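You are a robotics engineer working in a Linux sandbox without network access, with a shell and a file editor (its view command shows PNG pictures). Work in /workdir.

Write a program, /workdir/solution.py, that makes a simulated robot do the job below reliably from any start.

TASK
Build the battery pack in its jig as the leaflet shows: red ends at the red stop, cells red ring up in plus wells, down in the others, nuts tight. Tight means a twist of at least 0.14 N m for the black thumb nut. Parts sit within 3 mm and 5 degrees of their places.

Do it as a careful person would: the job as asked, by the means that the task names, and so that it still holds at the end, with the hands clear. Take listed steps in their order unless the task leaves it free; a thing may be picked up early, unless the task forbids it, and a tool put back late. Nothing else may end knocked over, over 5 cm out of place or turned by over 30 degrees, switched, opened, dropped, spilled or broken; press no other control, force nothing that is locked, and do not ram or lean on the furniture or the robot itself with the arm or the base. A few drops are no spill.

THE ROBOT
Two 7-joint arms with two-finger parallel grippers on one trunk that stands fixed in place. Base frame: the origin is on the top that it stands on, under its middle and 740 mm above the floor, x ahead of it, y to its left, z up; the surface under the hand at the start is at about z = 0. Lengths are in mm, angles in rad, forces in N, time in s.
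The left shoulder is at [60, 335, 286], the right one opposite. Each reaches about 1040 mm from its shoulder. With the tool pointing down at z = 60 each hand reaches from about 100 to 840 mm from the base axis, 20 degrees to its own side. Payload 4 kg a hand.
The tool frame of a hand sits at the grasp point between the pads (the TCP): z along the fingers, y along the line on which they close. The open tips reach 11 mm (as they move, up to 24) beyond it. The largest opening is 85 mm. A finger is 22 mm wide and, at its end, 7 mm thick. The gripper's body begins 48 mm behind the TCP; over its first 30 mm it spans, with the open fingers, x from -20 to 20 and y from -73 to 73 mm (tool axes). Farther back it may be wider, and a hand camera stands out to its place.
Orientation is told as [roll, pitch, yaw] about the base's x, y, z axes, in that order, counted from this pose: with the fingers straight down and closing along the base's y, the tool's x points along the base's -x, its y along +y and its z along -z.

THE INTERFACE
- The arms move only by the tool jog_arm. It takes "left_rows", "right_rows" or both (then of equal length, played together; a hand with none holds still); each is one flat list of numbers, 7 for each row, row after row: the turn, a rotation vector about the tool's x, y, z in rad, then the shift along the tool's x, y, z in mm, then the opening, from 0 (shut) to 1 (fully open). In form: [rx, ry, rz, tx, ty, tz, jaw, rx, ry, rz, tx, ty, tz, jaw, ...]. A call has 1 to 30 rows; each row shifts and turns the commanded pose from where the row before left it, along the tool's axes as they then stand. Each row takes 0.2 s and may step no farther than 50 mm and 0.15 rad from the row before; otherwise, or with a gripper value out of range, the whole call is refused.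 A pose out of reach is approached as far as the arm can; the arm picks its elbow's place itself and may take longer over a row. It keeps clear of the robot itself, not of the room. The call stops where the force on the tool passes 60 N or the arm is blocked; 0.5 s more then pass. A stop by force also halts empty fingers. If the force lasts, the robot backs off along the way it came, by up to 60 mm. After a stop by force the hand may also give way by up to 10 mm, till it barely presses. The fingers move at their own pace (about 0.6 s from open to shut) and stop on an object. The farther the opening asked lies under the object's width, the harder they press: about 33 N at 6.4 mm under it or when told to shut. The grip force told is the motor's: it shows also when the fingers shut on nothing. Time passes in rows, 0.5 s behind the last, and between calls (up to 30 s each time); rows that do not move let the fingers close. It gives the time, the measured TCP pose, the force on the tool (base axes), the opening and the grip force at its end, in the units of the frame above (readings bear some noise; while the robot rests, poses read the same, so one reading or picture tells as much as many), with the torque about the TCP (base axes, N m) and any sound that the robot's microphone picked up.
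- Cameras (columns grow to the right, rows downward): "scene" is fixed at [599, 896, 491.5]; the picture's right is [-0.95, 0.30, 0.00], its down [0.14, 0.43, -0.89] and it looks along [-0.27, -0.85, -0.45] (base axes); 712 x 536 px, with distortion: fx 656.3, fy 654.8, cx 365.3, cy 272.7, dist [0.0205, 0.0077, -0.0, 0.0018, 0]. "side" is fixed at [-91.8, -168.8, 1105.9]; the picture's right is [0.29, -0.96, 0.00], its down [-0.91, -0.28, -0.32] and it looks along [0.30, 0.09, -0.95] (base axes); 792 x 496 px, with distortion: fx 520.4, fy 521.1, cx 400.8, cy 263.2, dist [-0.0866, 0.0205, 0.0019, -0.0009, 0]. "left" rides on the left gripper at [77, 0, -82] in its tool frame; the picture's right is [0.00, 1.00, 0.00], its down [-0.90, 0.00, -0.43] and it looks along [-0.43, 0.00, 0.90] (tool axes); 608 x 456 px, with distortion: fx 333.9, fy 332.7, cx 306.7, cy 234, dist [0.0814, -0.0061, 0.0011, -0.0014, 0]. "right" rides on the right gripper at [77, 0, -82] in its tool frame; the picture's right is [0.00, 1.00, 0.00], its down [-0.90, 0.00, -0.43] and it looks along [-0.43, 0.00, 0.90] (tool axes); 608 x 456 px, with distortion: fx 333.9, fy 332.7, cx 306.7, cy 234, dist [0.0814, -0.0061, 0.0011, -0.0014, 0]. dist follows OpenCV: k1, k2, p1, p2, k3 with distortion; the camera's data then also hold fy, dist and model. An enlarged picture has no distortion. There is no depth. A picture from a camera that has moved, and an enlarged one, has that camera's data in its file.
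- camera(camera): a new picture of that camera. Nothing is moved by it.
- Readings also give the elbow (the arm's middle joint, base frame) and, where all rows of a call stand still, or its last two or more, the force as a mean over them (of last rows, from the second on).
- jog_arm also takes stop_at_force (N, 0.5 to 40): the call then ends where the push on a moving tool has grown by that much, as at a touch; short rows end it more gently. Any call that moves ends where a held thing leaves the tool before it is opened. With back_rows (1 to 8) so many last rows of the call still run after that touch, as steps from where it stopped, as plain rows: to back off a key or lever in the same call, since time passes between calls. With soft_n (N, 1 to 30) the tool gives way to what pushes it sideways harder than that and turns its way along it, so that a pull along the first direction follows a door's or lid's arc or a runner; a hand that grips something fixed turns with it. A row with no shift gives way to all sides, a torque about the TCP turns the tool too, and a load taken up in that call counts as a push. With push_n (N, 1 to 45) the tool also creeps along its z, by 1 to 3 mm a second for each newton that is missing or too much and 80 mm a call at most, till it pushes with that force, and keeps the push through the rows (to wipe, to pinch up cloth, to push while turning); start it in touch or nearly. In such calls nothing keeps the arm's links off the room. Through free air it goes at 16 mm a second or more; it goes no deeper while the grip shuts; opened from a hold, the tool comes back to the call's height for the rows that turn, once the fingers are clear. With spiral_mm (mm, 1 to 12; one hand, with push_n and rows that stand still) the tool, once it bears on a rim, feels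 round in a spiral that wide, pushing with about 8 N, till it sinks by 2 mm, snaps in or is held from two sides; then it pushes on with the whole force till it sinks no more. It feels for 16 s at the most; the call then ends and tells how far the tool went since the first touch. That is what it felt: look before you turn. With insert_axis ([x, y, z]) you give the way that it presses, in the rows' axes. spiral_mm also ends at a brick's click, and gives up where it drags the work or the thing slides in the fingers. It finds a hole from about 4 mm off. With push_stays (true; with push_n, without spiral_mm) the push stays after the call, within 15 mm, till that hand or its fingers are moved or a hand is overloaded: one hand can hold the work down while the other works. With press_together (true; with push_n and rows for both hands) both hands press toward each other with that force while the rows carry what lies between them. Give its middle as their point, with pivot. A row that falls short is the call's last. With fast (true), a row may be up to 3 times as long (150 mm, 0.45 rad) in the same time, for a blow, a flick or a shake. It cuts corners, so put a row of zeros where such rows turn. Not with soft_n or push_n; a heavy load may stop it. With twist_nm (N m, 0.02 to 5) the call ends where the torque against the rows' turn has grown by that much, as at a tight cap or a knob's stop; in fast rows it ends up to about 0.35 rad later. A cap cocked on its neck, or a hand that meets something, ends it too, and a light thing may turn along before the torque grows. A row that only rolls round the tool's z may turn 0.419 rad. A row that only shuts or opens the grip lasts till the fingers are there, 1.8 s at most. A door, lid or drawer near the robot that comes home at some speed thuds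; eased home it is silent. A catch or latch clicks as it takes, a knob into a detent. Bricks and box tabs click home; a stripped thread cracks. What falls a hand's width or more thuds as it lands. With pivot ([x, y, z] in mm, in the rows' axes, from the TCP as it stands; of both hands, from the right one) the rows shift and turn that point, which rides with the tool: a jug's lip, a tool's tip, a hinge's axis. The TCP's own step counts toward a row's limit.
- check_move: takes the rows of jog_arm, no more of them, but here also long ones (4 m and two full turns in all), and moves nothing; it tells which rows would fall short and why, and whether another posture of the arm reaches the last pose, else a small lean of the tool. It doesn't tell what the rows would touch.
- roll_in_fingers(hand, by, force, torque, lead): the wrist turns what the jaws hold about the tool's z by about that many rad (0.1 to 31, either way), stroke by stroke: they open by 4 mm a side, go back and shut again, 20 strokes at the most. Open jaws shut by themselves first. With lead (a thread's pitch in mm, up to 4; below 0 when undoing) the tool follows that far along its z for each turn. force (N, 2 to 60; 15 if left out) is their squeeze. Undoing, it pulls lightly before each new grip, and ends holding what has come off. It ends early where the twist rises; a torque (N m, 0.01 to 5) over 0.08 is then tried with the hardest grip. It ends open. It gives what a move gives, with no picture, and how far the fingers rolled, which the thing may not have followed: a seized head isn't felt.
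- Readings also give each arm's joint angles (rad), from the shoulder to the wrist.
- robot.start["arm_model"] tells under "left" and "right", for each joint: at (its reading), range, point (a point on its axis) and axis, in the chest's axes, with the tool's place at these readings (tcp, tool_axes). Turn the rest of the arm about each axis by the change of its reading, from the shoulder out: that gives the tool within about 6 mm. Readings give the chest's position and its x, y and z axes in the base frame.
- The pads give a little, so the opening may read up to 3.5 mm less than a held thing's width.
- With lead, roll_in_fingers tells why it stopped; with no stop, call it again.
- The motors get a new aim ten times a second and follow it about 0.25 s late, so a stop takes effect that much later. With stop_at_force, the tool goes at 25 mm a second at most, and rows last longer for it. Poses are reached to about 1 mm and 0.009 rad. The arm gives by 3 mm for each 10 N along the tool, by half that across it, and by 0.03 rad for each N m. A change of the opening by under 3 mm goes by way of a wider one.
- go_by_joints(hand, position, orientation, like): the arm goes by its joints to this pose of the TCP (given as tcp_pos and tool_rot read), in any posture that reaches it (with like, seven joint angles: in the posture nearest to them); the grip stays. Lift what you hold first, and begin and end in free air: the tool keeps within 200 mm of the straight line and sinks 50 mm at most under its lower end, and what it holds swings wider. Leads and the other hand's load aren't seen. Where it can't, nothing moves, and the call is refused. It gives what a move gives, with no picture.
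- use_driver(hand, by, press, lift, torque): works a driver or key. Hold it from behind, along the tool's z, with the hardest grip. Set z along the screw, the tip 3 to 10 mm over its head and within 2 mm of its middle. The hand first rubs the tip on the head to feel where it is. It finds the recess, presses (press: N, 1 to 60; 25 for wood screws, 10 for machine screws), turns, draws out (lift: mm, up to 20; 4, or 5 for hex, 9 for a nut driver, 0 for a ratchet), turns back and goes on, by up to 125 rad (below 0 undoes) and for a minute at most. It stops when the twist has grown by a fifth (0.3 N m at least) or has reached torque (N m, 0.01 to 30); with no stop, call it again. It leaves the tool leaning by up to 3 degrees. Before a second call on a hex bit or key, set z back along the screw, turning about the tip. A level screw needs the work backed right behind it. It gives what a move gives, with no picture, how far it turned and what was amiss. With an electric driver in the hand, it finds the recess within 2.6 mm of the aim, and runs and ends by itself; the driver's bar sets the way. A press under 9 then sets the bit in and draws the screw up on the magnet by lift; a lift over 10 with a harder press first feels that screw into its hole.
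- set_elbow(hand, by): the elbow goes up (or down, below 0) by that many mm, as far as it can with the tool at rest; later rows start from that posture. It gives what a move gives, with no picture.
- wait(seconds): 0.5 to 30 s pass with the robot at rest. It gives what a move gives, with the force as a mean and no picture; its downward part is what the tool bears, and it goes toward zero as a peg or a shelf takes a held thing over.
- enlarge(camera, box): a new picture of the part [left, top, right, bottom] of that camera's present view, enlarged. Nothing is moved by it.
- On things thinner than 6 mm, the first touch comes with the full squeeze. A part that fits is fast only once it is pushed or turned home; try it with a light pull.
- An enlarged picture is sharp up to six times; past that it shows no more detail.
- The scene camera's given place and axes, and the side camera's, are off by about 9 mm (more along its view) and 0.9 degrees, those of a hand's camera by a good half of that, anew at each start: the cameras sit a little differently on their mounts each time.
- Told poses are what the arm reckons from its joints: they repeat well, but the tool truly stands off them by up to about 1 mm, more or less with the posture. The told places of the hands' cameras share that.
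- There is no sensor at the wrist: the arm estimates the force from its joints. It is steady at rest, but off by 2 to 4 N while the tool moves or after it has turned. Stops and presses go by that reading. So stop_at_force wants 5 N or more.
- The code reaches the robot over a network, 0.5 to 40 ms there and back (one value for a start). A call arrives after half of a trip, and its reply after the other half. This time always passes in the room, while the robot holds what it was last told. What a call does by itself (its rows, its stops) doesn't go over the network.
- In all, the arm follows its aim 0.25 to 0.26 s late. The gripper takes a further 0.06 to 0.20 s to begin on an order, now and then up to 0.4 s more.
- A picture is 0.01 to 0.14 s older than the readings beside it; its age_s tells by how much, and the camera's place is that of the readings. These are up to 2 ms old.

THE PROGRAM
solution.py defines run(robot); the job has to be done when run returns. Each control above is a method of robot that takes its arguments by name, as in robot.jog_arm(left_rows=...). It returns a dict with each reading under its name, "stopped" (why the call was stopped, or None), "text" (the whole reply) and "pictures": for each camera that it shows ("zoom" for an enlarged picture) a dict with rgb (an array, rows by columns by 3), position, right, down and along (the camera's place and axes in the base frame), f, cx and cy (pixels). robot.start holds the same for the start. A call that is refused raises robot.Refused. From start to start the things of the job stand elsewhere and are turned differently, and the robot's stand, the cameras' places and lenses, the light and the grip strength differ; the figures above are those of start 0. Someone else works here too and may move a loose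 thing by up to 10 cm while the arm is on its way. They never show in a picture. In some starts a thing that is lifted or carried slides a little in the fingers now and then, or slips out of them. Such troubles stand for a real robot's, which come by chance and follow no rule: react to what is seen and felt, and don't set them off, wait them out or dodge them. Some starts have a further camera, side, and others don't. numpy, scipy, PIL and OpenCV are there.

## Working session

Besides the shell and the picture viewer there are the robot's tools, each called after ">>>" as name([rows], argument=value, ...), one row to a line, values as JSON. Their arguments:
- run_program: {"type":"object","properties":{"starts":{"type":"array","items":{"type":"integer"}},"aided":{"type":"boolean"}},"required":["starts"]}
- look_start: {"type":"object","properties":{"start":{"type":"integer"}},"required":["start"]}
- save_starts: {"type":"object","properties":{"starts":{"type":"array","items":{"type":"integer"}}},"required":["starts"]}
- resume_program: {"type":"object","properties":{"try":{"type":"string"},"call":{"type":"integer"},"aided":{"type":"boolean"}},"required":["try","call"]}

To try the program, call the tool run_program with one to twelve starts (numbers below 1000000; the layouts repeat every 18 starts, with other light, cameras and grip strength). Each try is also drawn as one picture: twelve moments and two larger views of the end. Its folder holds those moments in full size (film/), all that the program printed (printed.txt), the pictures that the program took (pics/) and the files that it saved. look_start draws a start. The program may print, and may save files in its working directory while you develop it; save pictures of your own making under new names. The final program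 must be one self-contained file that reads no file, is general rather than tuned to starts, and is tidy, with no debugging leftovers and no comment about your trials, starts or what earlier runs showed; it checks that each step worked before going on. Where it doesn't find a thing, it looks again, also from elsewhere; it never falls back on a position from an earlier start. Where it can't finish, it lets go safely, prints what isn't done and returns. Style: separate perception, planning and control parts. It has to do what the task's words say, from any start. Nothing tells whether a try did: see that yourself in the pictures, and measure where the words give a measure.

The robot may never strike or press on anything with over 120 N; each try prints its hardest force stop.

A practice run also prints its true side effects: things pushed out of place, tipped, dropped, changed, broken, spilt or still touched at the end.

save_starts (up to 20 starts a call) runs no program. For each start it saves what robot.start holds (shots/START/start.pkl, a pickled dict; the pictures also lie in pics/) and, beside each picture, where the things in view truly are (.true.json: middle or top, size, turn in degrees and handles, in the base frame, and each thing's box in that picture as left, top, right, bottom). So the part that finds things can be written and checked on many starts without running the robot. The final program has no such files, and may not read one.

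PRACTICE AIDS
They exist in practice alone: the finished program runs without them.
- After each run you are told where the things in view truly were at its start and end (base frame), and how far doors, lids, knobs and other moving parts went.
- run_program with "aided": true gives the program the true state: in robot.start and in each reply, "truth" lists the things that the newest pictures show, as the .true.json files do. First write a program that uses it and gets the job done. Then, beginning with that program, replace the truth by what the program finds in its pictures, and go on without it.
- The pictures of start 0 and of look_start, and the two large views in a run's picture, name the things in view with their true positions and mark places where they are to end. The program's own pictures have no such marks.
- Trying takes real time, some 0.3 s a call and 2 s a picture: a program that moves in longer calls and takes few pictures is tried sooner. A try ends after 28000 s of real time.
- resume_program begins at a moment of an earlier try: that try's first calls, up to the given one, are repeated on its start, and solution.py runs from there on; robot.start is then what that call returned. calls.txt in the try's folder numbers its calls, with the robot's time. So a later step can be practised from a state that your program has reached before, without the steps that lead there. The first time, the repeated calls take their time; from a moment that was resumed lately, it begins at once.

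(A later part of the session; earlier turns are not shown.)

```bash
cd /workdir; cat src/70_job.py; cat dev/hook.py; cat dev/all_dry.sh; cat dev/dry.py | head -120
```

```text
# =============================================================================
# The job
# =============================================================================

class Job:
    PATIENCE = 14                    # setbacks in one step

    def __init__(self, robot):
        self.troubles = (Setback, robot.Refused, ValueError, IndexError, cv2.error)
        self.crew = Crew(robot)
        self.world, self.plan = self.crew.world, self.crew.plan
        self.scout = Scout(self.crew)
        self.handler = Handler(self.crew, self.scout)
        self.slots, self.purpose = leaflet_steps(), "slot"
        self.tight, self.rounds = [], 0

    def undone(self):
        return ([slot.name for slot in self.slots if not (slot.thing and slot.thing.state == "seated")]
                + [f"tightening {slot.name}" for slot in self.slots if slot.kind is NUT and slot not in self.tight])

    def run(self):
        self.scout.survey()
        if self.world.missing([JIG]):
            print("The jig was not found.")
            return
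        fewest, setbacks, moves = len(self.undone()), 0, 0
        while self.undone() and setbacks < self.PATIENCE and moves < 4 * self.PATIENCE:
            self.plan.whim = 0.5 * max(0, setbacks - 1) + 0.2 * max(0, moves - 14)
            moves += 1
            try:
                self.advance()
            except self.troubles as setback:
                print(f"{self.undone()[0]}: {setback}")
                setbacks += 1
                self.recover(setbacks)
            if len(self.undone()) < fewest:
                fewest, setbacks, moves, self.plan.tried = len(self.undone()), 0, 0, []

    def advance(self):
        """Makes the next move toward the first step that is not done."""
        slot = next((slot for slot in self.slots if not (slot.thing and slot.thing.state == "seated")), None)
        holder = next((arm for arm in self.crew.arms if arm.held), None)
        if holder:
            self.deliver(holder, slot)
        elif slot:
            self.fetch(slot)
        else:
            self.tighten_next()

    def fetch(self, slot):
        if self.world.missing() and (self.world.lost_at is not None or slot.kind is CASE):
            self.scout.find(PARTS)
        elif not self.world.loose(slot.kind):
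            self.scout.find([slot.kind])
        things, in_the_way = self.world.loose(slot.kind), self.plan.in_the_way(slot)
        if not things:
            self.world.phantoms.clear()
            raise Setback(f"no {slot.kind.name} is to be seen")
        if in_the_way and in_the_way[0].kind is not slot.kind or len(in_the_way) > 1:
            things, pick = in_the_way[:1], self.plan.pick_to_set_down(in_the_way[0])
            self.purpose = "aside"
        else:
            things = in_the_way or things
            pick, self.purpose = self.plan.supply(things, slot), "slot"
        for neighbour in [] if pick else self.plan.neighbours(things):
            pick, self.purpose = self.plan.pick_to_set_down(neighbour), "aside"
            if pick:
                break
        if not pick:
            self.scout.look_at(things[0])
            raise Setback(f"no hand can take the {things[0].kind.name}")
        self.plan.tried.append(pick.reach)
        self.handler.pick(pick)

    def deliver(self, arm, slot):
        kind = arm.held.kind
        if self.purpose == "slot" and slot and slot.kind is kind:
            if reach := self.plan.put(arm, arm.grip, slot):
                self.plan.tried.append(reach)
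                return self.handler.insert(reach, slot)
            if kind not in (LINK, NUT) and (handover := self.plan.handover(arm, arm.grip, slot)):
                self.plan.tried += [handover.give, handover.take]
                return self.handler.hand_over(handover)
        if reach := self.plan.set_down(arm, kind, arm.grip):
            self.plan.tried.append(reach)
            return self.handler.set_down(reach)
        raise Setback(f"there is nowhere to put the {kind.name}")

    def tighten_next(self):
        """The cover rocks, so a nut that has turned far may have changed the other one's hold."""
        nuts = [slot for slot in self.slots if slot.kind is NUT]
        slot = min((slot for slot in reversed(nuts) if slot not in self.tight), key=lambda s: round(s.screwed))
        turned = self.handler.tighten(slot)
        self.rounds += 1
        self.tight = self.tight * (turned < 0.3 * self.rounds) + [slot]

    def note_losses(self):
        for arm in self.crew.arms:
            if arm.held and not arm.fits(arm.grip):
                self.world.things.remove(arm.held)
                self.world.lost_at, arm.held = arm.pose[:3, 3] * [1, 1, 0], None

    def recover(self, setbacks):
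        """Takes stock after a setback, and gets the hands clear."""
        self.tight = [slot for slot in self.tight if slot.thing]
        if setbacks % 4 == 0:
            self.purpose = "aside"
        for _ in range(2):
            self.note_losses()
            with contextlib.suppress(*self.troubles):
                for arm in self.crew.arms:
                    self.crew.rise(arm)
                if setbacks % 3 == 0:
                    self.crew.go_home()
                return
        self.note_losses()

    def finish(self):
        """Puts down what is still held, and takes the hands clear."""
        self.plan.whim = 0.0
        for tries_left in (2, 1, 0):
            try:
                for arm in self.crew.arms:
                    if arm.held and tries_left and (reach := self.plan.set_down(arm, arm.held.kind, arm.grip)):
                        self.handler.set_down(reach)
                    elif arm.held:
                        self.handler.set_down_here(arm)
                self.crew.go_home()
                return
            except self.troubles:
                self.recover(1)


def run(robot):
    job = Job(robot)
    try:
        job.run()
    finally:
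        job.finish()
        undone = job.undone()
        print("Not done: " + "; ".join(undone) if undone else "The pack is built and both nuts are tight.")
# ---- development hook: logging, recording, checkpoints ----
import pickle, os, time, io, traceback, warnings
exec(open('/workdir/dev/tools.py').read())
_G = globals()
_NAMED = {id(v): k for k, v in list(_G.items()) if isinstance(v, Kind) or isinstance(v, type) and v.__module__ == Kind.__module__}
DEBUG = []
class _H: refused = object()
class _H(_H): calls = 0; clock = 0; depth = 0; out = None; fits = []; shots = 0; job = None; truth = {}; dir = '.'; quiet=False
def log(*a):
    if _H.out is None: _H.out = open(_H.dir + '/log.txt', 'w')
    for d in DEBUG:
        if not _H.quiet or d[0].strip() in ('ACCEPT',): print('      .', *d, file=_H.out)
    DEBUG.clear()
    print('%4d %6.0f %s' % (_H.calls, _H.clock, ' ' * _H.depth), *a, file=_H.out, flush=True)
def fmt(step): return str(np.round(np.asarray(step) * [1, 1, 1, 1e3, 1e3, 1e3], 1))
def rel(a, b): return between(np.eye(4), inv(a) @ b)
def _pack(reply):
    r = dict(reply); r['pictures'] = {k: dict(p, rgb=cv2.imencode('.png', np.asarray(p['rgb']))[1]) for k, p in reply.get('pictures', {}).items()}
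    return r
def _unpack(r):
    r = dict(r); r['pictures'] = {k: dict(p, rgb=cv2.imdecode(p['rgb'], 1)) for k, p in r['pictures'].items()}
    return r
class Proxy:
    def __init__(s, robot):
        s.r, s.start, s.Refused = robot, robot.start, robot.Refused; _H.refused = robot.Refused
        s.f = open('calls.pkl', 'wb'); pickle.dump((_H.calls, 'start', {}, _pack(robot.start)), s.f)
    def __getattr__(s, name):
        def call(**k):
            _H.calls += 1
            try: reply = getattr(s.r, name)(**k)
            except s.Refused as e:
                pickle.dump((_H.calls, name, k, str(e)), s.f); s.f.flush(); log('REFUSED', name, str(e)[:300]); raise
            pickle.dump((_H.calls, name, k, _pack(reply)), s.f); s.f.flush()
            _note(name, k, reply)
            return reply
        return call
def _note(name, k, reply):
    _H.clock = reply.get('clock', _H.clock)
    if 'truth' in reply and name == 'enlarge': _H.truth = reply['truth']
    if reply.get('stopped') or any('out of reach' in key for key in reply) or name == 'roll_in_fingers' or 'sound' in reply.get('text', '').lower():
        log('  !', name, reply.get('stopped'), {q: v for q, v in reply.items() if 'reach' in q or 'roll' in q or 'sound' in q.lower() or 'felt' in q or 'sank' in q})
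class _P(pickle.Pickler):
    def persistent_id(s, o):
        if isinstance(o, Proxy) or o is _H.refused: return 'robot' if isinstance(o, Proxy) else 'refused'
        return _NAMED.get(id(o))
def restore(path, robot):
    class U(pickle.Unpickler):
        def persistent_load(s, k): return robot if k == 'robot' else robot.Refused if k == 'refused' else _G[k]
    return U(open(path, 'rb')).load()
def _d(o):
    if isinstance(o, Thing): return f'{o.kind.name}@{o.middle.round(1)}^{math.degrees(math.acos(np.clip(o.pose[2,2],-1,1))):.0f}'
    if isinstance(o, Arm): return o.side
    if isinstance(o, Slot): return o.name
    if isinstance(o, Kind): return o.name
    if isinstance(o, Pick): return f'{_d(o.thing)} {_d(o.reach)}'
    if isinstance(o, Reach): return f'{o.arm.side}{o.tool[:3,3].round()}/{math.degrees(lean_of(o.tool)):.0f} op{o.opening:.0f}'
    if isinstance(o, Handover): return _d(o.give)
    if isinstance(o, (list, tuple)): return ','.join(map(_d, o))
    if isinstance(o, np.ndarray): return fmt(rel(np.eye(4), o)) if o.shape == (4, 4) else str(o.round(1)) if o.size < 4 else ''
    return str(o) if isinstance(o, (int, float, bool, type(None))) else ''
_appraise = appraise
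def appraise(thing, score, evidence, world):
    w = _appraise(thing, score, evidence, world); DEBUG.append((_d(thing), 'sc', round(score, 2), len(evidence), round(w, 2))); return w
_fit = fit
def fit(guesses, views, span):
    before = [g.pose for g in guesses]; cams = [v.pose for v in views]
    r = _fit(guesses, views, span)
    _H.fits = _H.fits[-5:] + [(list(guesses), [copy.copy(v) for v in views], before, cams)]
    return r
def _wrap(cls, name, shot=False):
    f = getattr(cls, name)
    def g(s, *a, **k):
        log(name, *map(_d, a)); _H.depth += 1; _H.fits = []; t = time.process_time(); r = None
        try:
            r = f(s, *a, **k); return r
        finally:
            if shot and _H.fits:
                gs, vs, before, cams = _H.fits[-1]; _H.shots += 1
                sheet([overlay(v, gs) for v in vs], len(vs), f'{_H.dir}/o{_H.calls:04d}_{name}.jpg')
                log('  fit', *[f'sup {q.support:.2f}/{q.count} {fmt(between(b, q.pose))}' for q, b in zip(gs, before)], 'cam', fmt(between(cams[-1], vs[-1].pose)))
            t = time.process_time() - t
            if _d(r) not in ('None', '') or t > 8 and cls is not Handler: log('  ->', _d(r), '%.0fs' % t if t > 3 else '')
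            elif name in ('check_target', 'check_again'): log('  ->', _d(a[1]))
            _H.depth -= 1
    setattr(cls, name, g)
for n in ('pick', 'hand_over', 'set_down', 'insert', 'lower', 'tighten', 'check_seat', 'post_observer'): _wrap(Handler, n)
for n in ('survey', 'find', 'look_at'): _wrap(Scout, n)
for n in ('check_target', 'check_again', 'check_grip', 'sight_handover', 'sight_slot', 'sight_seat', 'sight_nut'): _wrap(Scout, n, True)
_lower = Handler.lower
def lower(s, arm, slot, feel):
    r = _lower(s, arm, slot, feel); log('   height over seat %.1f' % (arm.pose[2, 3] - s.seated_tool(arm, slot)[2, 3]), arm.force); return r
Handler.lower = lower
_grip = Handler.grip
def grip(s, arm, thing, g):
    try: _grip(s, arm, thing, g)
    finally: log('   shut %.1f of %.1f' % (arm.opening, g.width))
Handler.grip = grip
_advance, _recover = Job.advance, Job.recover
def advance(s):
    _H.job = s
    _P(open(f'{_H.dir}/ck{_H.calls:04d}.pkl', 'wb')).dump(s)
    if not getattr(_H, 'listed', 0):
        _H.listed = 1; log('WORLD', *map(_d, s.world.things)); log('mounts', *[fmt(rel(np.eye(4), a.mount)) for a in s.crew.arms])
    if os.path.exists('/workdir/dev/halt'): raise KeyboardInterrupt
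    _advance(s)
def recover(s, *a):
    e = sys.exc_info()[1]; log('SETBACK', e, '|', ' < '.join(f.name for f in traceback.extract_tb(e.__traceback__)[::-1] if f.name not in ('g', 'advance', 'run')) if e else '')
    if e is not None and not isinstance(e, (Setback, _H.refused)): log('BUG', traceback.format_exc())
    _recover(s, *a)
Job.advance, Job.recover = advance, recover
def go(robot, ck=None):
    if ck:
        job = restore(ck, robot); job.scout.survey = lambda: None
        _H.job = job
        def once(): del job.scout.survey
        job.scout.survey = once
    else: job = Job(robot)
    try: job.run()
    except Exception: log(traceback.format_exc()); raise
    finally:
        job.finish(); log('END', job.undone(), 'cpu %.0f' % time.process_time()); print('UNDONE', job.undone(), 'clock', _H.clock)
def run(robot):
    ck = open('/workdir/dev/resume').read().strip() if os.path.exists('/workdir/dev/resume') else None
    if ck: _H.calls = int(ck[-8:-4])
    go(Proxy(robot), ck)
if os.path.exists('/workdir/dev/quick'):
    Arm.roll = lambda s, by, t: (0.0, True)
    Handler.tighten = lambda s, slot: 0.0
if os.path.exists('/workdir/dev/fake'):
    _pick = Handler.pick; _rng = np.random.default_rng(int(open('/workdir/dev/fake').read() or 0)); _faked = []
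    _supply = Planner.supply
    def supply(s, things, slot):
        if slot.kind not in _faked and (p := _supply(s, things, slot)):
            _faked.append(slot.kind); t = p.thing; old = t.pose
            for _ in range(60):
                m = t.middle * [1, 1, 0]; t.pose = shift(_rng.uniform(25, 100) * ray_of(_rng.uniform(0, 7))) @ shift(m) @ turn(Z, _rng.uniform(-.5, .5)) @ shift(-m) @ old
                if s.scenery([t]).distance(t.skin).min() > -1.5 and s.world.inside(t.skin).min() > 60 and (q := _supply(s, [t], slot)):
                    log('FAKE', _d(t), 'truly', carry(old, t.kind.middle).round()); return q
                t.pose = old
        return _supply(s, things, slot)
    Planner.supply = supply
export OMP_NUM_THREADS=1; cd /workdir; (timeout 550 python3 dev/dry.py 0 1 2 3 4 5 6 7 8 > tmp/y1.txt 2>&1 & timeout 550 python3 dev/dry.py 9 10 11 12 13 14 15 16 17 > tmp/y2.txt 2>&1; wait); cat tmp/y1.txt tmp/y2.txt | uniq -c | cut -c6-420
# planning-only dry run: python3 dev/dry.py N... [-v]
exec(open('dev/off.py').read())
V='-v' in sys.argv; KINDS={k.name:k for k in SEARCH_ORDER}; CPU={}
def timed(name):
    f=getattr(Planner,name)
    def g(*a,**k):
        t=time.process_time(); r=f(*a,**k); CPU[name]=CPU.get(name,0)+time.process_time()-t; return r
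    setattr(Planner,name,g)
for n in('supply','route','put','handover','set_down','viewpoint','in_the_way','grasp'): timed(n)
def jog(s,goal,step=35,**o):
    if o.get('stop_at_force',99)<9: goal=shift(0,0,7 if o['stop_at_force']==8 else 4)@goal
    for k in range(1,5):
        j,st=s.chain.solve(moved(s.pose,between(s.pose,goal)*k/4)[None]); d=np.where(np.isfinite(st[0]),np.abs(j[0]-s.joints).max(1),np.inf)
        if d.min()>1.2: s.short=True; s.stopped=None; LOG.append('SHORT'); return False
        s.joints=j[0,d.argmin()]
    s.pose=goal; s.short=False; return True
def swing_to(s,j,d=0): CPU['swing']=CPU.get('swing',0)+.8+3*np.abs(j-s.joints).max(); s.joints=np.array(j); s.pose=s.chain.forward(j)[2]; return True
def set_opening(s,o): s.opening=20 if o==12 else o if o else s.want
Arm.jog,Arm.swing_to,Arm.set_opening,Arm.settle=jog,swing_to,set_opening,lambda s:None
Arm.roll=lambda s,by,t:(15.0,False) if t<.1 else (0.1,True)
_g=Handler.grip
def grip(s,arm,thing,g): arm.want=g.width; _g(s,arm,thing,g)
Handler.grip=grip
for n in('check_around','check_target','check_again','check_grip','sight_slot','find','look_at'): setattr(Scout,n,lambda *a:None)
Scout.sight_handover=lambda s,g,t:g.part_pose; Scout.sight_seat=lambda s,a,slot:np.eye(4); Scout.sight_nut=lambda s,a,n:n.pose[:3,3]
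def wrapm(name,fmt):
    f=getattr(Handler,name)
    def g(s,*a):
        LOG.append(fmt(*a)); V and print(LOG[-1],flush=True); r=f(s,*a)
        if name=='post_observer' and not r: LOG.append('NOOBS')
        return r
    setattr(Handler,name,g)
ln=lambda t:'' if lean_of(t)<.2 else '/%d'%math.degrees(lean_of(t))
wrapm('pick',lambda p:f"{p.thing.kind.name.split()[-1]}:{p.reach.arm.side[0]}{ln(p.reach.tool)}"+('' if p.reach.opening-p.grip.width>20 else '!%d'%(p.reach.opening-p.grip.width))+(f" {p.thing.middle.round()}" if V else ''))
wrapm('insert',lambda r,s:'>'+ln(r.tool)); wrapm('hand_over',lambda h:'H'); wrapm('set_down',lambda r:'DOWN'+ln(r.tool)); wrapm('tighten',lambda s:'T'); wrapm('post_observer',lambda r,s:'')
_r=Planner.route
def route(s,arm,goal,thorough=False):
    r=_r(s,arm,goal,thorough)
    if thorough: LOG.append('RRT%d'%len(r or []))
    if r is None and thorough and '-r' in sys.argv:
        o=s.other(arm); sc=s.scenery(extra=o.solids()+o.cargo()); J=np.linspace(arm.joints,goal,9)
        print('NOROUTE',arm.side,arm.joints,goal,arm.pose[:3,3].round(),arm.chain.forward(goal)[2][:3,3].round(),'other',o.at_home,o.pose[:3,3].round(),'\n  all',s.clearance(arm,J,arm.opening,sc,arm.load()).round(),'other',s.clearance(arm,J,arm.opening,Shape(o.solids()),arm.load()).round(),'room',s.clearance(arm,J,arm.opening,Shape([]),arm.load()).round(),flush=True)
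    return r
Planner.route=route
for n in map(int,[a for a in sys.argv[1:] if a[0]!='-']):
    LOG=[]; CPU.clear(); W,plan,arms,views,M=survey(n); W.things=[Thing(KINDS[k],p) for k,p in load(f'tmp/world{n}.pkl')]; W.floor=0.; W.add_board_rest()
    if len(W.of(NUT))<2: W.things.append(Thing(NUT,P(215,655,5,0,31)))
    J=Job(arms[0].robot); J.crew.arms[:]=arms; J.crew.world=J.world=J.scout.world=J.handler.world=J.plan.world=W
    J.scout.choose_homes(); J.scout.survey=lambda:None; t=time.process_time(); J.run(); J.finish()
    print(n,'DONE' if not J.undone() else 'UNDONE','%.0fs'%(time.process_time()-t),' '.join(l for l in LOG if l),{k:round(v) for k,v in CPU.items() if v>4},flush=True)
```

```bash
cd /workdir; sed -n 230,571p src/50_planning.py
```

```text
            travel = sum(norm(between(p, q) * np.repeat((1, 150), 3)) for p, q in itertools.pairwise(places))
            shares = np.linspace(0, 1, int(travel / 30) + 3)
            for share in shares[np.argsort(np.abs(shares - 0.5))]:
                wanted = min([8.0] + [room for end, room in zip((start, goal), ends)
                                      for tip, gone in ((a, share), (b, 1 - share))
                                      if tip is end and gone * travel < 120 - 6 * min(room, 0)])
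                if self.clearance(arm, a + share * (b - a), arm.opening, scenery, load, floor)[0] < wanted:
                    return False
            return True

        def raised(joints, height):
            tool = arm.chain.forward(joints)[2]
            inward = unit((arm.chain.shoulder - tool[:3, 3]) * [1, 1, 0])
            for pull in (0, 60, 140):
                options, strain = arm.chain.solve((shift(height * Z + pull * inward) @ tool)[None])
                change = np.where(np.isfinite(strain[0]), np.abs(options[0] - joints).max(1), np.inf)
                if change.min() < 1.3:
                    return options[0, change.argmin()]
            return joints

        middles = [[], [(start + goal) / 2]] + [[np.r_[share * start[0] + (1 - share) * goal[0], arm.home[1:6],
                                                       (start[6] + goal[6]) / 2]] for share in (0.5, 1, 0)]
        for middle, height in itertools.product(middles, (0, 50, 130, 240)):
            vias = [raised(via, height) for via in middle if height or len(middle) == 1]
            for ways in ([vias], [vias, [raised(start, height)] + vias + [raised(goal, height)]])[height > 0]:
                if all(clear(a, b) for a, b in itertools.pairwise([start] + ways + [goal])):
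                    return ways + [goal]
        return self.explore(arm, goal, clear) if thorough else None

    def explore(self, arm, goal, clear):
        """A route through random postures, grown from both of its ends."""
        trees = [[(arm.joints, [arm.joints])], [(goal, [goal])]]
        for attempt in range(500):
            growing, waiting = trees[attempt % 2], trees[1 - attempt % 2]
            blend = self.random.dirichlet((1, 1, 1)) @ [arm.joints, goal, np.r_[goal[0], arm.home[1:]]]
            aim = np.clip(blend + self.random.normal(size=7) * [0.6, 0.35, 0.3, 0.5, 0.5, 0.5, 0.4],
                          arm.chain.low + 0.25, arm.chain.high - 0.25)
            node, path = min(growing, key=lambda entry: norm(entry[0] - aim))
            step = node + (aim - node) * min(1.0, 0.8 / norm(aim - node))
            if step[3] > 0.3 and clear(node, step):
                growing.append((step, path + [step]))
                node, rest = min(waiting, key=lambda entry: norm(entry[0] - step))
                if clear(step, node):
                    ways = (path + [step] + rest[::-1])[::1 - 2 * (attempt % 2)]
                    for k in reversed(range(1, len(ways) - 1)):
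                        if clear(ways[k - 1], ways[k + 1]):
                            del ways[k]
                    return ways[1:]
        return None

    # ---- looking ----

    def lookout(self, spots, least):
        """An arm and its joint angles for a picture from high up of at least so many spots, or None."""
        options = []
        for arm in self.arms:
            bearings = np.sign(arm.chain.shoulder[1]) * np.radians(np.arange(-90, 136, 15))
            tools = []
            for bearing, radius, yaw, pitch in itertools.product(
                    bearings, (280, 410, 540), (PI, PI / 2, -PI / 2), (0, 0.45, 0.85)):
                rotation = (turn(Z, bearing + yaw) @ turn(Y, pitch))[:3, :3] @ DOWN
                eye = arm.chain.shoulder * [1, 1, 0] + radius * ray_of(bearing) + 470 * Z
                tools.append(pose(rotation, eye - rotation @ CAMERA[:3, 3]))
            joints, strain = arm.chain.solve(np.array(tools))
            effort = 0.1 * strain + 0.05 * np.abs(joints - arm.joints).sum(-1)
            options += [(arm, tool, angles[cost.argmin()], cost.min())
                        for tool, angles, cost in zip(tools, joints, effort) if cost.min() < np.inf]
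        counts = np.array([in_sight(tool @ CAMERA, spots).sum() for _, tool, _, _ in options])
        sceneries = {arm: self.scenery(extra=self.other(arm).parked()) for arm in self.arms}
        screens = [s for t in self.world.things if t.kind in TALL for s in placed(t.pose, t.kind.solids)]

        def attempt(index):
            arm, tool, joints, _ = options[index]
            if self.clearance(arm, joints, FULL_OPENING, sceneries[arm], None, 285.0)[0] < 12:
                return None
            screen = Shape(screens + self.fixtures() + arm.chain.solids(joints, FULL_OPENING)
                           + self.other(arm).solids())
            count = in_sight(tool @ CAMERA, spots, screen).sum()
            return count >= least and (math.log(counts[index] / count), (arm, joints))

        costs = np.array([option[3] for option in options]) - np.log(np.maximum(counts, 1))
        return self.cheapest(np.where(counts >= least, costs, np.inf), attempt, 400)

    def viewpoint(self, arms, targets, ranges, slant=0.3, unlike=(), across=(), extra=(), without=(), need=0.7):
        """An arm and its joint angles for a good look at targets: from about slant off the
        vertical, from another side than the lines of sight in unlike, and square to the lines in across."""
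        focus = targets.mean(0)
        sight = unit(Z - 0.33 * X)
        tools, costs = [], []
        for yaw, pitch, (rank, distance) in itertools.product(
                np.arange(12) * PI / 6, (0.3, 0, -0.3, -0.6, -0.85, 0.65, 0.95, 1.25), enumerate(ranges)):
            rotation = (turn(Z, yaw) @ turn(Y, pitch))[:3, :3] @ DOWN
            way = rotation @ sight
            tools.append(pose(rotation, focus - way * distance - rotation @ CAMERA[:3, 3]))
            costs.append(0.5 * rank + 2 * abs(arc(-way[2]) - slant) + sum(5 * (way @ line) ** 2 for line in across)
                         + sum(5 * max(0, 0.75 - arc(way @ old)) for old in unlike))
        tools = np.array(tools)
        solved = [arm.chain.solve(tools) for arm in arms]
        totals = np.array([np.array(costs)[:, None] + 0.5 * strain + 0.12 * np.abs(joints - arm.joints).sum(-1)
                           for arm, (joints, strain) in zip(arms, solved)])
        sceneries = [self.scenery(extra=list(extra) or self.other(arm).parked()) for arm in arms]
        screen = self.scenery(without, extra)

        def attempt(index):
            a, t = divmod(index, len(tools))
            arm, joints = arms[a], solved[a][0][t, totals[a, t].argmin()]
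            eye = carry(tools[t], CAMERA[:3, 3])
            seen = (screen.cast(eye, unit(targets - eye))[0] > np.linalg.norm(targets - eye, axis=1) - 8).mean()
            if seen < need or self.clearance(arm, joints, FULL_OPENING, sceneries[a], None, self.world.floor) < 10:
                return None
            ways = self.route(arm, joints) if extra else [joints]
            return ways and (2 * (1 - seen) + 0.2 * (len(ways) - 1), (arm, joints))

        return self.cheapest(totals.min(2).ravel(), attempt, 250)

    # ---- handling ----

    def put(self, arm, grip, slot, without=()):
        """How an arm with that grip brings a part upright to its slot, or None."""
        kind, seat = slot.kind, self.world.seat(slot)
        tools = seat @ np.array(kind.twins) @ grip.pose
        if lean_of(tools[0]) > (0.12 if kind is NUT else 0.62):
            return None
        rise = CLUTTER_TOP + 20 - carry(seat, kind.skin)[:, 2].min()
        hovers, low, costs = self.postures(arm, tools, shift(0, 0, max(rise, slot.entry + 30)) @ tools)
        costs += 1.5 * np.abs(tools[:, :3, 1] @ seat[:3, 0])[:, None]
        if kind is NUT:
            costs += 0.4 * np.abs(low[..., 6])
        scenery = self.scenery(without, self.other(arm).parked())

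        def attempt(t):
            reach = self.reach(arm, tools[t], shift(0, 0, slot.entry + 22) @ tools[t], hovers[t], costs[t].argmin(),
                               grip.width + 8)
            room = reach and self.room(reach, scenery)
            twinned = Grip(kind.twins[t] @ grip.pose, grip.width)
            return room and self.lifts(reach, kind, twinned, scenery) and (0.05 * max(0, 8 - room), reach)

        return self.cheapest(costs.min(1), attempt, 12)

    def handover(self, giver, grip, slot, without=()):
        """How the other arm takes a part over in a grip that suits its slot, or None."""
        kind, seat, taker = slot.kind, self.world.seat(slot), self.other(giver)
        giving = Shape(placed(grip.pose, hand_solids(grip.width) + hand_solids(grip.width + 14)))
        options = []
        for wanted in (g for g in kind.grips if lean_of(seat @ g.pose) < 0.01):
            probes, wants = hand_probes(round(wanted.width + 20))
            for twin in kind.twins[::3] if kind.round else kind.twins:
                taking = twin @ wanted.pose
                if all((giving.distance(carry(taking @ shift(-back * Z), probes)) - wants).min() > 3
                       for back in (0, 20, 45)):
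                    options.append((wanted.cost + abs(taking[:3, 1] @ grip.pose[:3, 1]), taking, wanted))
        options.sort(key=lambda option: option[0])
        options = [o for o in options[:4] if self.put(taker, Grip(o[1], o[2].width), slot, without)]
        if not options:
            return None

        toward = np.sign(giver.chain.shoulder[1]) * PI / 2
        turns = [turn(Z, toward + swerve) @ turn(Y, PI / 2 + dip) @ turn(Z, roll) for swerve, dip, roll in
                 itertools.product((0, -0.5, 0.5), (0, 0.5, 0.9, 1.3), np.arange(8) * PI / 4)]
        places = [np.array(p, float) for p in itertools.product((260, 340, 420, 500), (0, -110, 110), (215, 280, 350))]
        places = sorted(places, key=lambda p: p[2] / 150 + abs(p[1]) / 300
                        + 0.02 * max(0, 130 - norm((p - seat[:3, 3])[:2])))
        scenery = self.scenery(without)
        for place in places:
            takes = np.array([shift(place) @ t for t in turns for _ in options])
            gives = takes @ np.array([inv(taking) @ grip.pose for _ in turns for _, taking, _ in options])
            hovers, _, costs = self.postures(taker, takes, takes @ shift(-70 * Z))
            aways, _, strain = self.postures(giver, gives, gives @ shift(-70 * Z))
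            totals = costs.min(1) + strain.min(1) + np.tile([o[0] for o in options], len(turns))

            def attempt(t):
                _, taking, wanted = options[t % len(options)]
                take = self.reach(taker, takes[t], takes[t] @ shift(-40 * Z), hovers[t], costs[t].argmin(),
                                  wanted.width + 20)
                give = self.reach(giver, gives[t], gives[t] @ shift(-40 * Z), aways[t], strain[t].argmin(),
                                  grip.width + 16)
                if not (take and give):
                    return None
                limbs = giver.chain.solids(give.postures[0], grip.width)[-3:]
                rooms = (self.clearance(reach.arm, reach.postures[::7], FULL_OPENING, shape, None, CLUTTER_TOP).min()
                         for reach, shape in ((give, scenery), (take, scenery), (take, Shape(limbs))))
                return all(room > 15 for room in rooms) and (0, Handover(give, take, Grip(taking, wanted.width)))

            found = self.cheapest(np.where(totals < 5, totals, np.inf), attempt, 15)
            if found:
                return found
        return None

    def best_rest(self, kind, grip):
        """The most nearly upright rest that a part in that grip can be set down in: its rank, which
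        side is up, and by how much the part must lean so that the tool does not."""
        ups = [Z] + [twin[:3, :3] @ up for up in kind.ups[1:] for twin in kind.twins]
        for up in sorted(ups, key=lambda u: (-round(u[2]), u @ grip.pose[:3, 2])):
            excess = arc(-up @ grip.pose[:3, 2]) - MAX_LEAN
            if excess < (0.3 if kind in (LINK, NUT) else 0):
                return 1 - round(up[2]), up, max(excess, 0)
        return 3, None, None

    def set_down(self, arm, kind, grip, without=()):
        """How an arm puts a part on a free spot of the table, where both arms can reach it if may be."""
        _, up, excess = self.best_rest(kind, grip)
        if up is None:
            return None
        lying = kind.resting(up)
        along = (lying @ grip.pose)[:3, 2]
        lying = turn(unit(np.cross(along, -Z)), excess) @ lying
        bodies = np.vstack([carry(lying, kind.skin), carry(lying @ grip.pose, hand_probes(round(grip.width))[0])])
        lying = shift(0, 0, 0.3 - bodies[:, 2].min()) @ lying

        scenery = self.scenery(without, self.other(arm).parked())
        spots, jig = self.world.table_points(70.0), self.world.of(JIG)[0].middle
        ahead = spots[:, 0] > 100
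        spots = spots[ahead & (self.world.inside(spots) > 150) & (np.linalg.norm(spots - jig, axis=1) < 600)]
        half = kind.size / 2 - 15 if kind.size > 100 else 0
        yaws = np.arange(12) * PI / 6
        rooms = np.array([np.min([scenery.distance(spots + step * half * ray_of(yaw) + 5 * Z, 90.0) + wanted
                                  for step, wanted in ((-1, 22), (-0.5, 12), (0, 0), (0.5, 12), (1, 22))], 0)
                          for yaw in yaws[:6]] * 2).T
        spans = np.array([np.linalg.norm((spots - a.chain.shoulder)[:, :2], axis=1) for a in self.arms])
        awkward = np.minimum(np.maximum(np.abs(spans - 480) - 160, 0) / 30, 2).sum(0)
        costs = (awkward + np.linalg.norm(spots - jig, axis=1) / 500)[:, None] + np.maximum(70 - rooms, 0) / 10
        costs[(rooms < 36) | (np.abs(spans - 480).min(0) > 200)[:, None]] = np.inf
        chosen = [np.unravel_index(i, costs.shape) for i in np.argsort(costs, None)[:1500]]
        tools = np.array([shift(spots[s]) @ turn(Z, yaws[y]) @ lying @ grip.pose for s, y in chosen])
        hovers, _, strain = self.postures(arm, tools, shift(0, 0, CLUTTER_TOP + 15) @ tools)

        def attempt(t):
            reach = self.reach(arm, tools[t], shift(0, 0, NEAR) @ tools[t], hovers[t], strain[t].argmin(),
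                               grip.width + 14)
            return (reach and self.clearance(arm, reach.postures, reach.opening, scenery, None, -4.0).min() > 2
                    and self.lifts(reach, kind, grip, scenery) and (0, reach))

        return self.cheapest(np.array([costs[c] for c in chosen]) + strain.min(1), attempt, 60)

    def grasp(self, arm, pick, hover, sceneries=None):
        """How an arm reaches a pick's grip, with the opening that leaves most room, or None."""
        thing, grip = pick.thing, pick.grip
        with_it, without_it = sceneries or (self.scenery(), self.scenery([thing]))
        tool = thing.pose @ pick.twin @ grip.pose
        reach = self.reach(arm, tool, above(tool, NEAR, pick.slanted), hover, pick.posture, grip.width)
        if not reach or self.clearance(arm, reach.postures[0], grip.width, without_it)[0] < 0.1:
            return None
        options = []
        for extra, spare in ((0.0, 22), (0.5, 14), (1.2, 9)):
            opening = reach.opening = grip.width + spare
            if room := self.room(reach, with_it):
                shutting = tool @ shift(0, 0, tip_reach(grip.width) - tip_reach(opening))
                brushes = any(without_it.distance(carry(shutting @ shift(0, aside, 0), hand_probes(round(opening))[0]))
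                              .min() < 0 for aside in (-2, 2))
                options.append((extra + 1.3 * brushes + 0.3 * max(0, min(6, spare / 2 - 1) - room), opening))
                if not brushes:
                    break
        if not options or not self.lifts(reach, thing.kind, Grip(inv(thing.pose) @ tool, 0), without_it):
            return None
        reach.cost, reach.opening = min(options)
        return reach

    def pick(self, thing, price, leads_on):
        """The best way to pick a thing up. Price tells a grip's extra cost (None: of no use),
        and leads_on whether an arm can do what comes next with that grip."""
        kind = thing.kind
        prices = {grip: price(grip) for grip in kind.grips}
        pairs = [(twin, grip) for twin in kind.twins for grip in kind.grips if prices[grip] is not None]
        tools = thing.pose @ np.array([twin @ grip.pose for twin, grip in pairs]).reshape(-1, 4, 4)
        tips = np.array([[x, y * (g.width / 2 + 12), tip_reach(g.width), 1] for _, g in pairs
                         for x in (-11, 11) for y in (-1, 1)]).reshape(-1, 4, 4)
        lowest = np.einsum("nj,nkj->nk", tools[:, 2], tips).min(1)
        keep = np.nonzero((lean_of(tools) < MAX_LEAN + 0.05) & (lowest > -1) & (np.abs(tools[:, 2, 1]) < 0.6))[0]
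        if not len(keep):
            return None
        leaning = keep[(lean_of(tools[keep]) > 0.4) & (kind.size < 50)]
        keep, slanted = np.r_[keep, leaning], np.arange(len(keep) + len(leaning)) >= len(keep)
        tools, pairs = tools[keep], [pairs[i] for i in keep]
        heights = np.maximum(CLUTTER_TOP + 15 - np.clip(thing.skin[:, 2].min(), 0, lowest[keep]), NEAR + 30)
        solved = [self.postures(arm, tools, above(tools, heights, slanted)) for arm in self.arms]
        plain = np.array([grip.cost + prices[grip] for _, grip in pairs]) + 2 * np.abs(tools[:, 2, 1]) + 0.7 * slanted
        totals = np.array([costs.min(1) + plain for _, _, costs in solved])
        sceneries = [(self.scenery(extra=self.other(arm).parked()), self.scenery([thing])) for arm in self.arms]
        verdicts = {}

        def attempt(index):
            a, t = divmod(index, len(tools))
            arm, (hovers, _, costs), (twin, grip) = self.arms[a], solved[a], pairs[t]
            if not verdicts.get((a, grip), True):
                return None
            pick = Pick(thing, twin, grip, slanted[t], costs[t].argmin())
            reach = pick.reach = self.grasp(arm, pick, hovers[t], sceneries[a])
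            if reach and (a, grip) not in verdicts:
                verdicts[a, grip] = bool(leads_on(arm, grip))
            if reach and verdicts[a, grip]:
                extra, reach.cost = reach.cost, reach.cost + totals[a, t]
                return extra, pick
            return None

        return self.cheapest(totals.ravel(), attempt, 400)

    # ---- choosing ----

    def pick_to_put(self, thing, slot):
        def price(grip):
            lean = lean_of(self.world.seat(slot) @ grip.pose)
            return 3 * lean if lean < 0.62 else None

        return self.pick(thing, price, lambda arm, grip: self.put(arm, grip, slot, [thing]))

    def pick_to_hand_over(self, thing, slot):
        return self.pick(thing, lambda grip: 0, lambda arm, grip: self.handover(arm, grip, slot, [thing]))

    def pick_to_set_down(self, thing, _slot=None):
        def price(grip):
            rank, up, excess = self.best_rest(thing.kind, grip)
            return None if up is None else 4 * rank + 3 * excess

        return self.pick(thing, price, lambda arm, grip: self.set_down(arm, thing.kind, grip, [thing]))

    def supply(self, things, slot):
        """The best pick toward filling a slot: straight to it, by way of the other hand, or by way of the table."""
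        ways = [self.pick_to_put] + [self.pick_to_hand_over] * (slot.kind not in (LINK, NUT)) + [self.pick_to_set_down]
        for way in ways:
            picks = [pick for thing in things if (pick := way(thing, slot))]
            if picks:
                return min(picks, key=lambda pick: pick.reach.cost)
        return None

    def in_the_way(self, slot):
        """Loose parts that lie where the pack is built, or that it would shut in."""
        pack = Thing(Kind("pack", [PACK], OTHER), self.world.of(JIG)[0].pose)
        gaps = {thing: pack.kind.shape.distance(carry(inv(pack.pose), thing.skin), 120.0).min()
                for thing in self.world.loose()}
        found = [thing for thing, gap in gaps.items() if gap < 25]
        if slot.kind is CASE and not found:
            near = [t for t, gap in gaps.items() if gap < 100 and t.kind is not CASE]
            self.world.things.append(pack)
            found = [t for t in near if not self.pick(t, lambda grip: 0 if grip.cost < 1.3 else None, lambda *_: True)]
            self.world.things.remove(pack)
        return sorted(found, key=lambda thing: (thing.kind is slot.kind, -thing.middle[2]))

    def neighbours(self, things):
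        """Loose parts that may keep a hand from things, the nearest first."""
        gaps = {other: min(other.kind.shape.distance(carry(inv(other.pose), t.skin), 100.0).min() for t in things
                           if t is not other) for other in self.world.loose() if [other] != things}
        return sorted((other for other, gap in gaps.items() if gap < 90), key=gaps.get)
```

```bash
cd /workdir; grep -n "NUT" src/20_shapes.py src/40_world.py src/50_planning.py; sed -n '/^class Kind/,/^def /p' src/20_shapes.py | head -90; grep -n "nut" runs/025_start37/log.txt | head -30; ls runs/025_start37/ck*
```

```text
src/20_shapes.py:139:NUT_TORQUES = (0.2, 0.2, 0.2, 0.2, 0.18, 0.16)        # N m, asked in turn, as the pads may slip; 0.14 is tight
src/20_shapes.py:192:NUT = Kind("thumb nut", [peg(0, 0, (0.45, 10.55), 9.9, DARK), peg(0, 0, (0, 11), 9.45, DARK),
src/20_shapes.py:194:NUT.pinched(Z, Y, 20, (2.5, 5)).pinched(X, Y, 20, (2.5, 5))
src/20_shapes.py:209:PARTS = BIG_PARTS + (NUT,)
src/20_shapes.py:211:SEARCH_ORDER = (LEAFLET, BIN) + PLATES + (CASE, COVER, FRAME, BOARD, SPOOL, CELL, LINK, NUT)
src/20_shapes.py:232:        return math.hypot(x, y) < 2.3 and -2.5 < z < 2.2 + THREAD_LENGTH * (self.kind is NUT) and turned < 0.085
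src/20_shapes.py:245:            + [Slot(f"the nut at the {end} end", NUT, shift(x, 0, 101.2), 7.5)
src/50_planning.py:351:        if lean_of(tools[0]) > (0.12 if kind is NUT else 0.62):
src/50_planning.py:356:        if kind is NUT:
src/50_planning.py:424:            if excess < (0.3 if kind in (LINK, NUT) else 0):
src/50_planning.py:547:        ways = [self.pick_to_put] + [self.pick_to_hand_over] * (slot.kind not in (LINK, NUT)) + [self.pick_to_set_down]
class Kind:
    """A sort of thing. It is spotted by its key colour, may rest with any of ups pointing up,
    and looks the same under each of twins. Its origin is the middle of its underside."""
    name: str
    solids: list
    key: int
    count: int = 1
    ups: tuple = (Z,)
    twins: tuple = (np.eye(4),)
    round: bool = False
    grips: list = field(default_factory=list)

    def __post_init__(self):
        self.shape = Shape(self.solids)
        self.size = float(np.ptp(self.shape.skin(12), axis=0).max())
        self.skin = self.shape.skin(max(4.0, self.size / 18))
        self.surface = surface = self.shape.surface(max(3.4, self.size / 22))
        self.middle = np.average(surface.points, axis=0, weights=surface.areas)
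        self.face = surface.areas.sum() / 4
        keyed = surface.areas * (surface.colours == self.key)
        self.key_area, self.key_middle = keyed.sum(), np.average(surface.points, axis=0, weights=keyed)

    def alike(self, a, b, within, angle):
        """Whether two poses look about the same."""
        if norm(carry(a, self.middle) - carry(b, self.middle)) > within:
            return False
        if self.round:
            return a[:3, 2] @ b[:3, 2] > math.cos(angle)
        return min(norm(between(a @ twin, b)[3:]) for twin in self.twins) < angle

    def unspun(self, where):
        """The same pose; for a round thing that does not stand, with its y level and its x upward."""
        if not self.round or abs(where[2, 2]) > 0.9998:
            return where
        return where @ turn(Z, math.atan2(where[2, 1], where[2, 0]))

    def resting(self, up):
        """The pose in which it lies on z = 0 with that side up and its middle over the origin."""
        turned = pose(swing(up, Z)) @ shift(-self.middle)
        return shift(0, 0, -carry(turned, self.skin)[:, 2].min()) @ turned

    def squared(self, grip):
        """The nearest tool pose to a grip's in which both pads lie flat on the thing."""
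        closing = unit(grip.pose[:3, 1] * [1, 1, 0]) if self.round else np.round(grip.pose[:3, 1])
        off = (grip.pose[:3, 3] - Z * grip.width / 2) @ closing
        return pose(swing(grip.pose[:3, 1], closing) @ grip.pose[:3, :3], grip.pose[:3, 3] - off * closing)

    def pinched(self, up, closing, width, levels, offsets=(0,), cost=0.0):
        """Adds grips for when it rests with that side up: the tips end at levels over its
        underside, at offsets along it, with the tool upright or leaning."""
        foot = carry(inv(self.resting(up)), np.zeros(3))
        foot += closing * ((Z * width / 2 - foot) @ closing)
        for (rank, level), offset, lean, side in itertools.product(
                enumerate(levels), offsets, np.radians(np.arange(-45, 46, 15)), (1, -1)):
            z = rotation_of(closing * lean) @ -up
            x = np.cross(side * closing, z)
            tip = foot + offset * np.cross(up, closing) + up * (level + 6 * abs(math.sin(lean)))
            tip += 5 * np.sign(round(x @ up, 3)) * x
            self.grips.append(Grip(pose(np.c_[x, side * closing, z], tip - z * tip_reach(width)), width,
                                   cost + 0.5 * rank + abs(offset) / 50 + 1.5 * abs(lean)))
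        return self


JIG_FLOOR = 8.0
POST_X, WELL_X, POCKET_X = 84.0, [62.5 - 25 * k for k in range(6)], [50.0, 0.0, -50.0]
THREAD_PITCH, THREAD_LENGTH = 0.7, 3.9                # a nut first sits this far over its seat
THREAD_ANGLE = 2 * PI * THREAD_LENGTH / THREAD_PITCH
NUT_TORQUES = (0.2, 0.2, 0.2, 0.2, 0.18, 0.16)        # N m, asked in turn, as the pads may slip; 0.14 is tight
HALF_TURN = (np.eye(4), turn(Z, PI))
ANY_TURN = tuple(turn(Z, k * PI / 6) for k in range(12))
ALONG = (0, -24, 24, -50, 50)


def post_holes(z, radius):
96:      . thumb nut@[422.6 380.9  15.6]^90 sc 0.42 3 0.85
97:      . thumb nut@[147.9 356.5   5.4]^0 sc 0.52 3 2.37
98:      . thumb nut@[147.2 355.8   9.3]^90 sc 0.62 3 1.31
99:      . thumb nut@[401.6 428.   13.3]^4 sc 0.47 3 0.86
100:      . thumb nut@[404.  429.6  15.4]^90 sc 0.5 3 1.0
101:      . thumb nut@[ 73.6 239.7   5.4]^0 sc 0.41 3 2.26
102:      . thumb nut@[ 74.5 238.3   9.6]^90 sc 0.57 3 1.4
103:      . thumb nut@[ 262.  -210.6   12.4]^6 sc 0.41 3 0.58
104:      . thumb nut@[ 261.8 -211.    15.2]^90 sc 0.38 3 0.92
105:      . thumb nut@[ 266.2 -214.3   10.8]^0 sc 0.24 3 0.35
106:      . thumb nut@[ 284.2 -214.9   15.2]^90 sc 0.39 3 0.75
107:      . thumb nut@[401.7 427.9  12.4]^5 sc 0.45 3 0.87
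108:      . thumb nut@[401.9 429.8  15.4]^90 sc 0.48 3 1.01
109:      . thumb nut@[460.2 337.6  15.4]^90 sc 0.15 3 0.62
110:      . thumb nut@[482.2 437.6  15.3]^90 sc 0.14 3 0.79
111:      . thumb nut@[ 323.1 -213.8   10.9]^0 sc 0.15 3 0.64
112:      . thumb nut@[ 325.9 -216.6   15.1]^90 sc 0.29 3 0.96
113:      . thumb nut@[408.3 428.3   3. ]^4 sc 0.44 3 0.75
114:      . thumb nut@[403.  429.5  15.3]^90 sc 0.47 3 1.11
115:      . thumb nut@[ 324.1 -218.5   10.7]^0 sc 0.12 3 0.5
116:      . thumb nut@[ 325.9 -234.9   15. ]^90 sc 0.24 3 0.78
117:      . thumb nut@[ 327.5 -221.8   15.1]^90 sc 0.24 3 0.8
118:      . thumb nut@[ 326.  -211.1   15.2]^90 sc 0.23 3 0.99
119:      . thumb nut@[460.9 337.8  15.3]^90 sc 0.13 3 0.53
122:  59    101  WORLD leaflet@[667.  116.4  99.7]^0 bin@[682.5 673.9  34.9]^0 cell holder@[372.  381.    4.2]^0 parts holder@[ 339.9 -209.3    2.5]^0 jig@[361.7  90.2   6. ]^0 cell case@[ 163.5 -179.4   27.4]^3 pack cover@[198.6  -6.   14. ]^0 cell frame@[404.3 120.6  17.7]^5 balance board@[ 306.2 -206.4   22.3]^2 wire reel@[ 712.  -466.4   25.1]^0 cell@[473.6 534.8  10.6]^90 cell@[371.1 237.   16.2]^83 cell@[451.6 353.2  41. ]^0 cell@[304.6 534.2  35.2]^0 cell@[427.  426.6  40.9]^0 cell@[380.9 433.4  41.2]^0 cell link@[535.6 232.5   6.4]^0 cell link@[192.  108.3   6.2]^0 cell link@[244.4 270.7  11.5]^11 thumb nut@[147.9 356.5   5.4]^0 thumb nut@[ 73.6 239.7   5.4]^0 board rest@[ 306.  -206.8   12. ]^0
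565: 721   1025  pick thumb nut@[147.9 356.5   5.4]^0 right[154. 352.  29.]/30 op42
572: 734   1046  pick thumb nut@[ 73.6 239.7   5.4]^0 right[ 79. 235.  29.]/30 op42
573: 737   1057   check_target right thumb nut@[ 73.6 239.7   5.4]^0
574:      . thumb nut@[ 72.1 239.1   5.5]^0 sc 0.56 1 2.22
575:      . thumb nut@[ 73.7 238.1   9.7]^90 sc 0.68 1 0.96
runs/025_start37/ck0059.pkl
runs/025_start37/ck0075.pkl
runs/025_start37/ck0088.pkl
runs/025_start37/ck0104.pkl
runs/025_start37/ck0117.pkl
runs/025_start37/ck0133.pkl
runs/025_start37/ck0155.pkl
runs/025_start37/ck0171.pkl
runs/025_start37/ck0197.pkl
runs/025_start37/ck0213.pkl
runs/025_start37/ck0238.pkl
runs/025_start37/ck0254.pkl
runs/025_start37/ck0278.pkl
runs/025_start37/ck0294.pkl
runs/025_start37/ck0312.pkl
runs/025_start37/ck0338.pkl
runs/025_start37/ck0359.pkl
runs/025_start37/ck0373.pkl
runs/025_start37/ck0402.pkl
runs/025_start37/ck0418.pkl
runs/025_start37/ck0433.pkl
runs/025_start37/ck0459.pkl
runs/025_start37/ck0476.pkl
runs/025_start37/ck0501.pkl
runs/025_start37/ck0517.pkl
runs/025_start37/ck0553.pkl
runs/025_start37/ck0571.pkl
runs/025_start37/ck0597.pkl
runs/025_start37/ck0615.pkl
runs/025_start37/ck0640.pkl
runs/025_start37/ck0659.pkl
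runs/025_start37/ck0681.pkl
runs/025_start37/ck0697.pkl
runs/025_start37/ck0721.pkl
runs/025_start37/ck0734.pkl
runs/025_start37/ck0752.pkl
runs/025_start37/ck0765.pkl
runs/025_start37/ck0781.pkl
runs/025_start37/ck0806.pkl
runs/025_start37/ck0819.pkl
runs/025_start37/ck0836.pkl
runs/025_start37/ck0849.pkl
runs/025_start37/ck0865.pkl
runs/025_start37/ck0892.pkl
runs/025_start37/ck0910.pkl
runs/025_start37/ck0926.pkl
```

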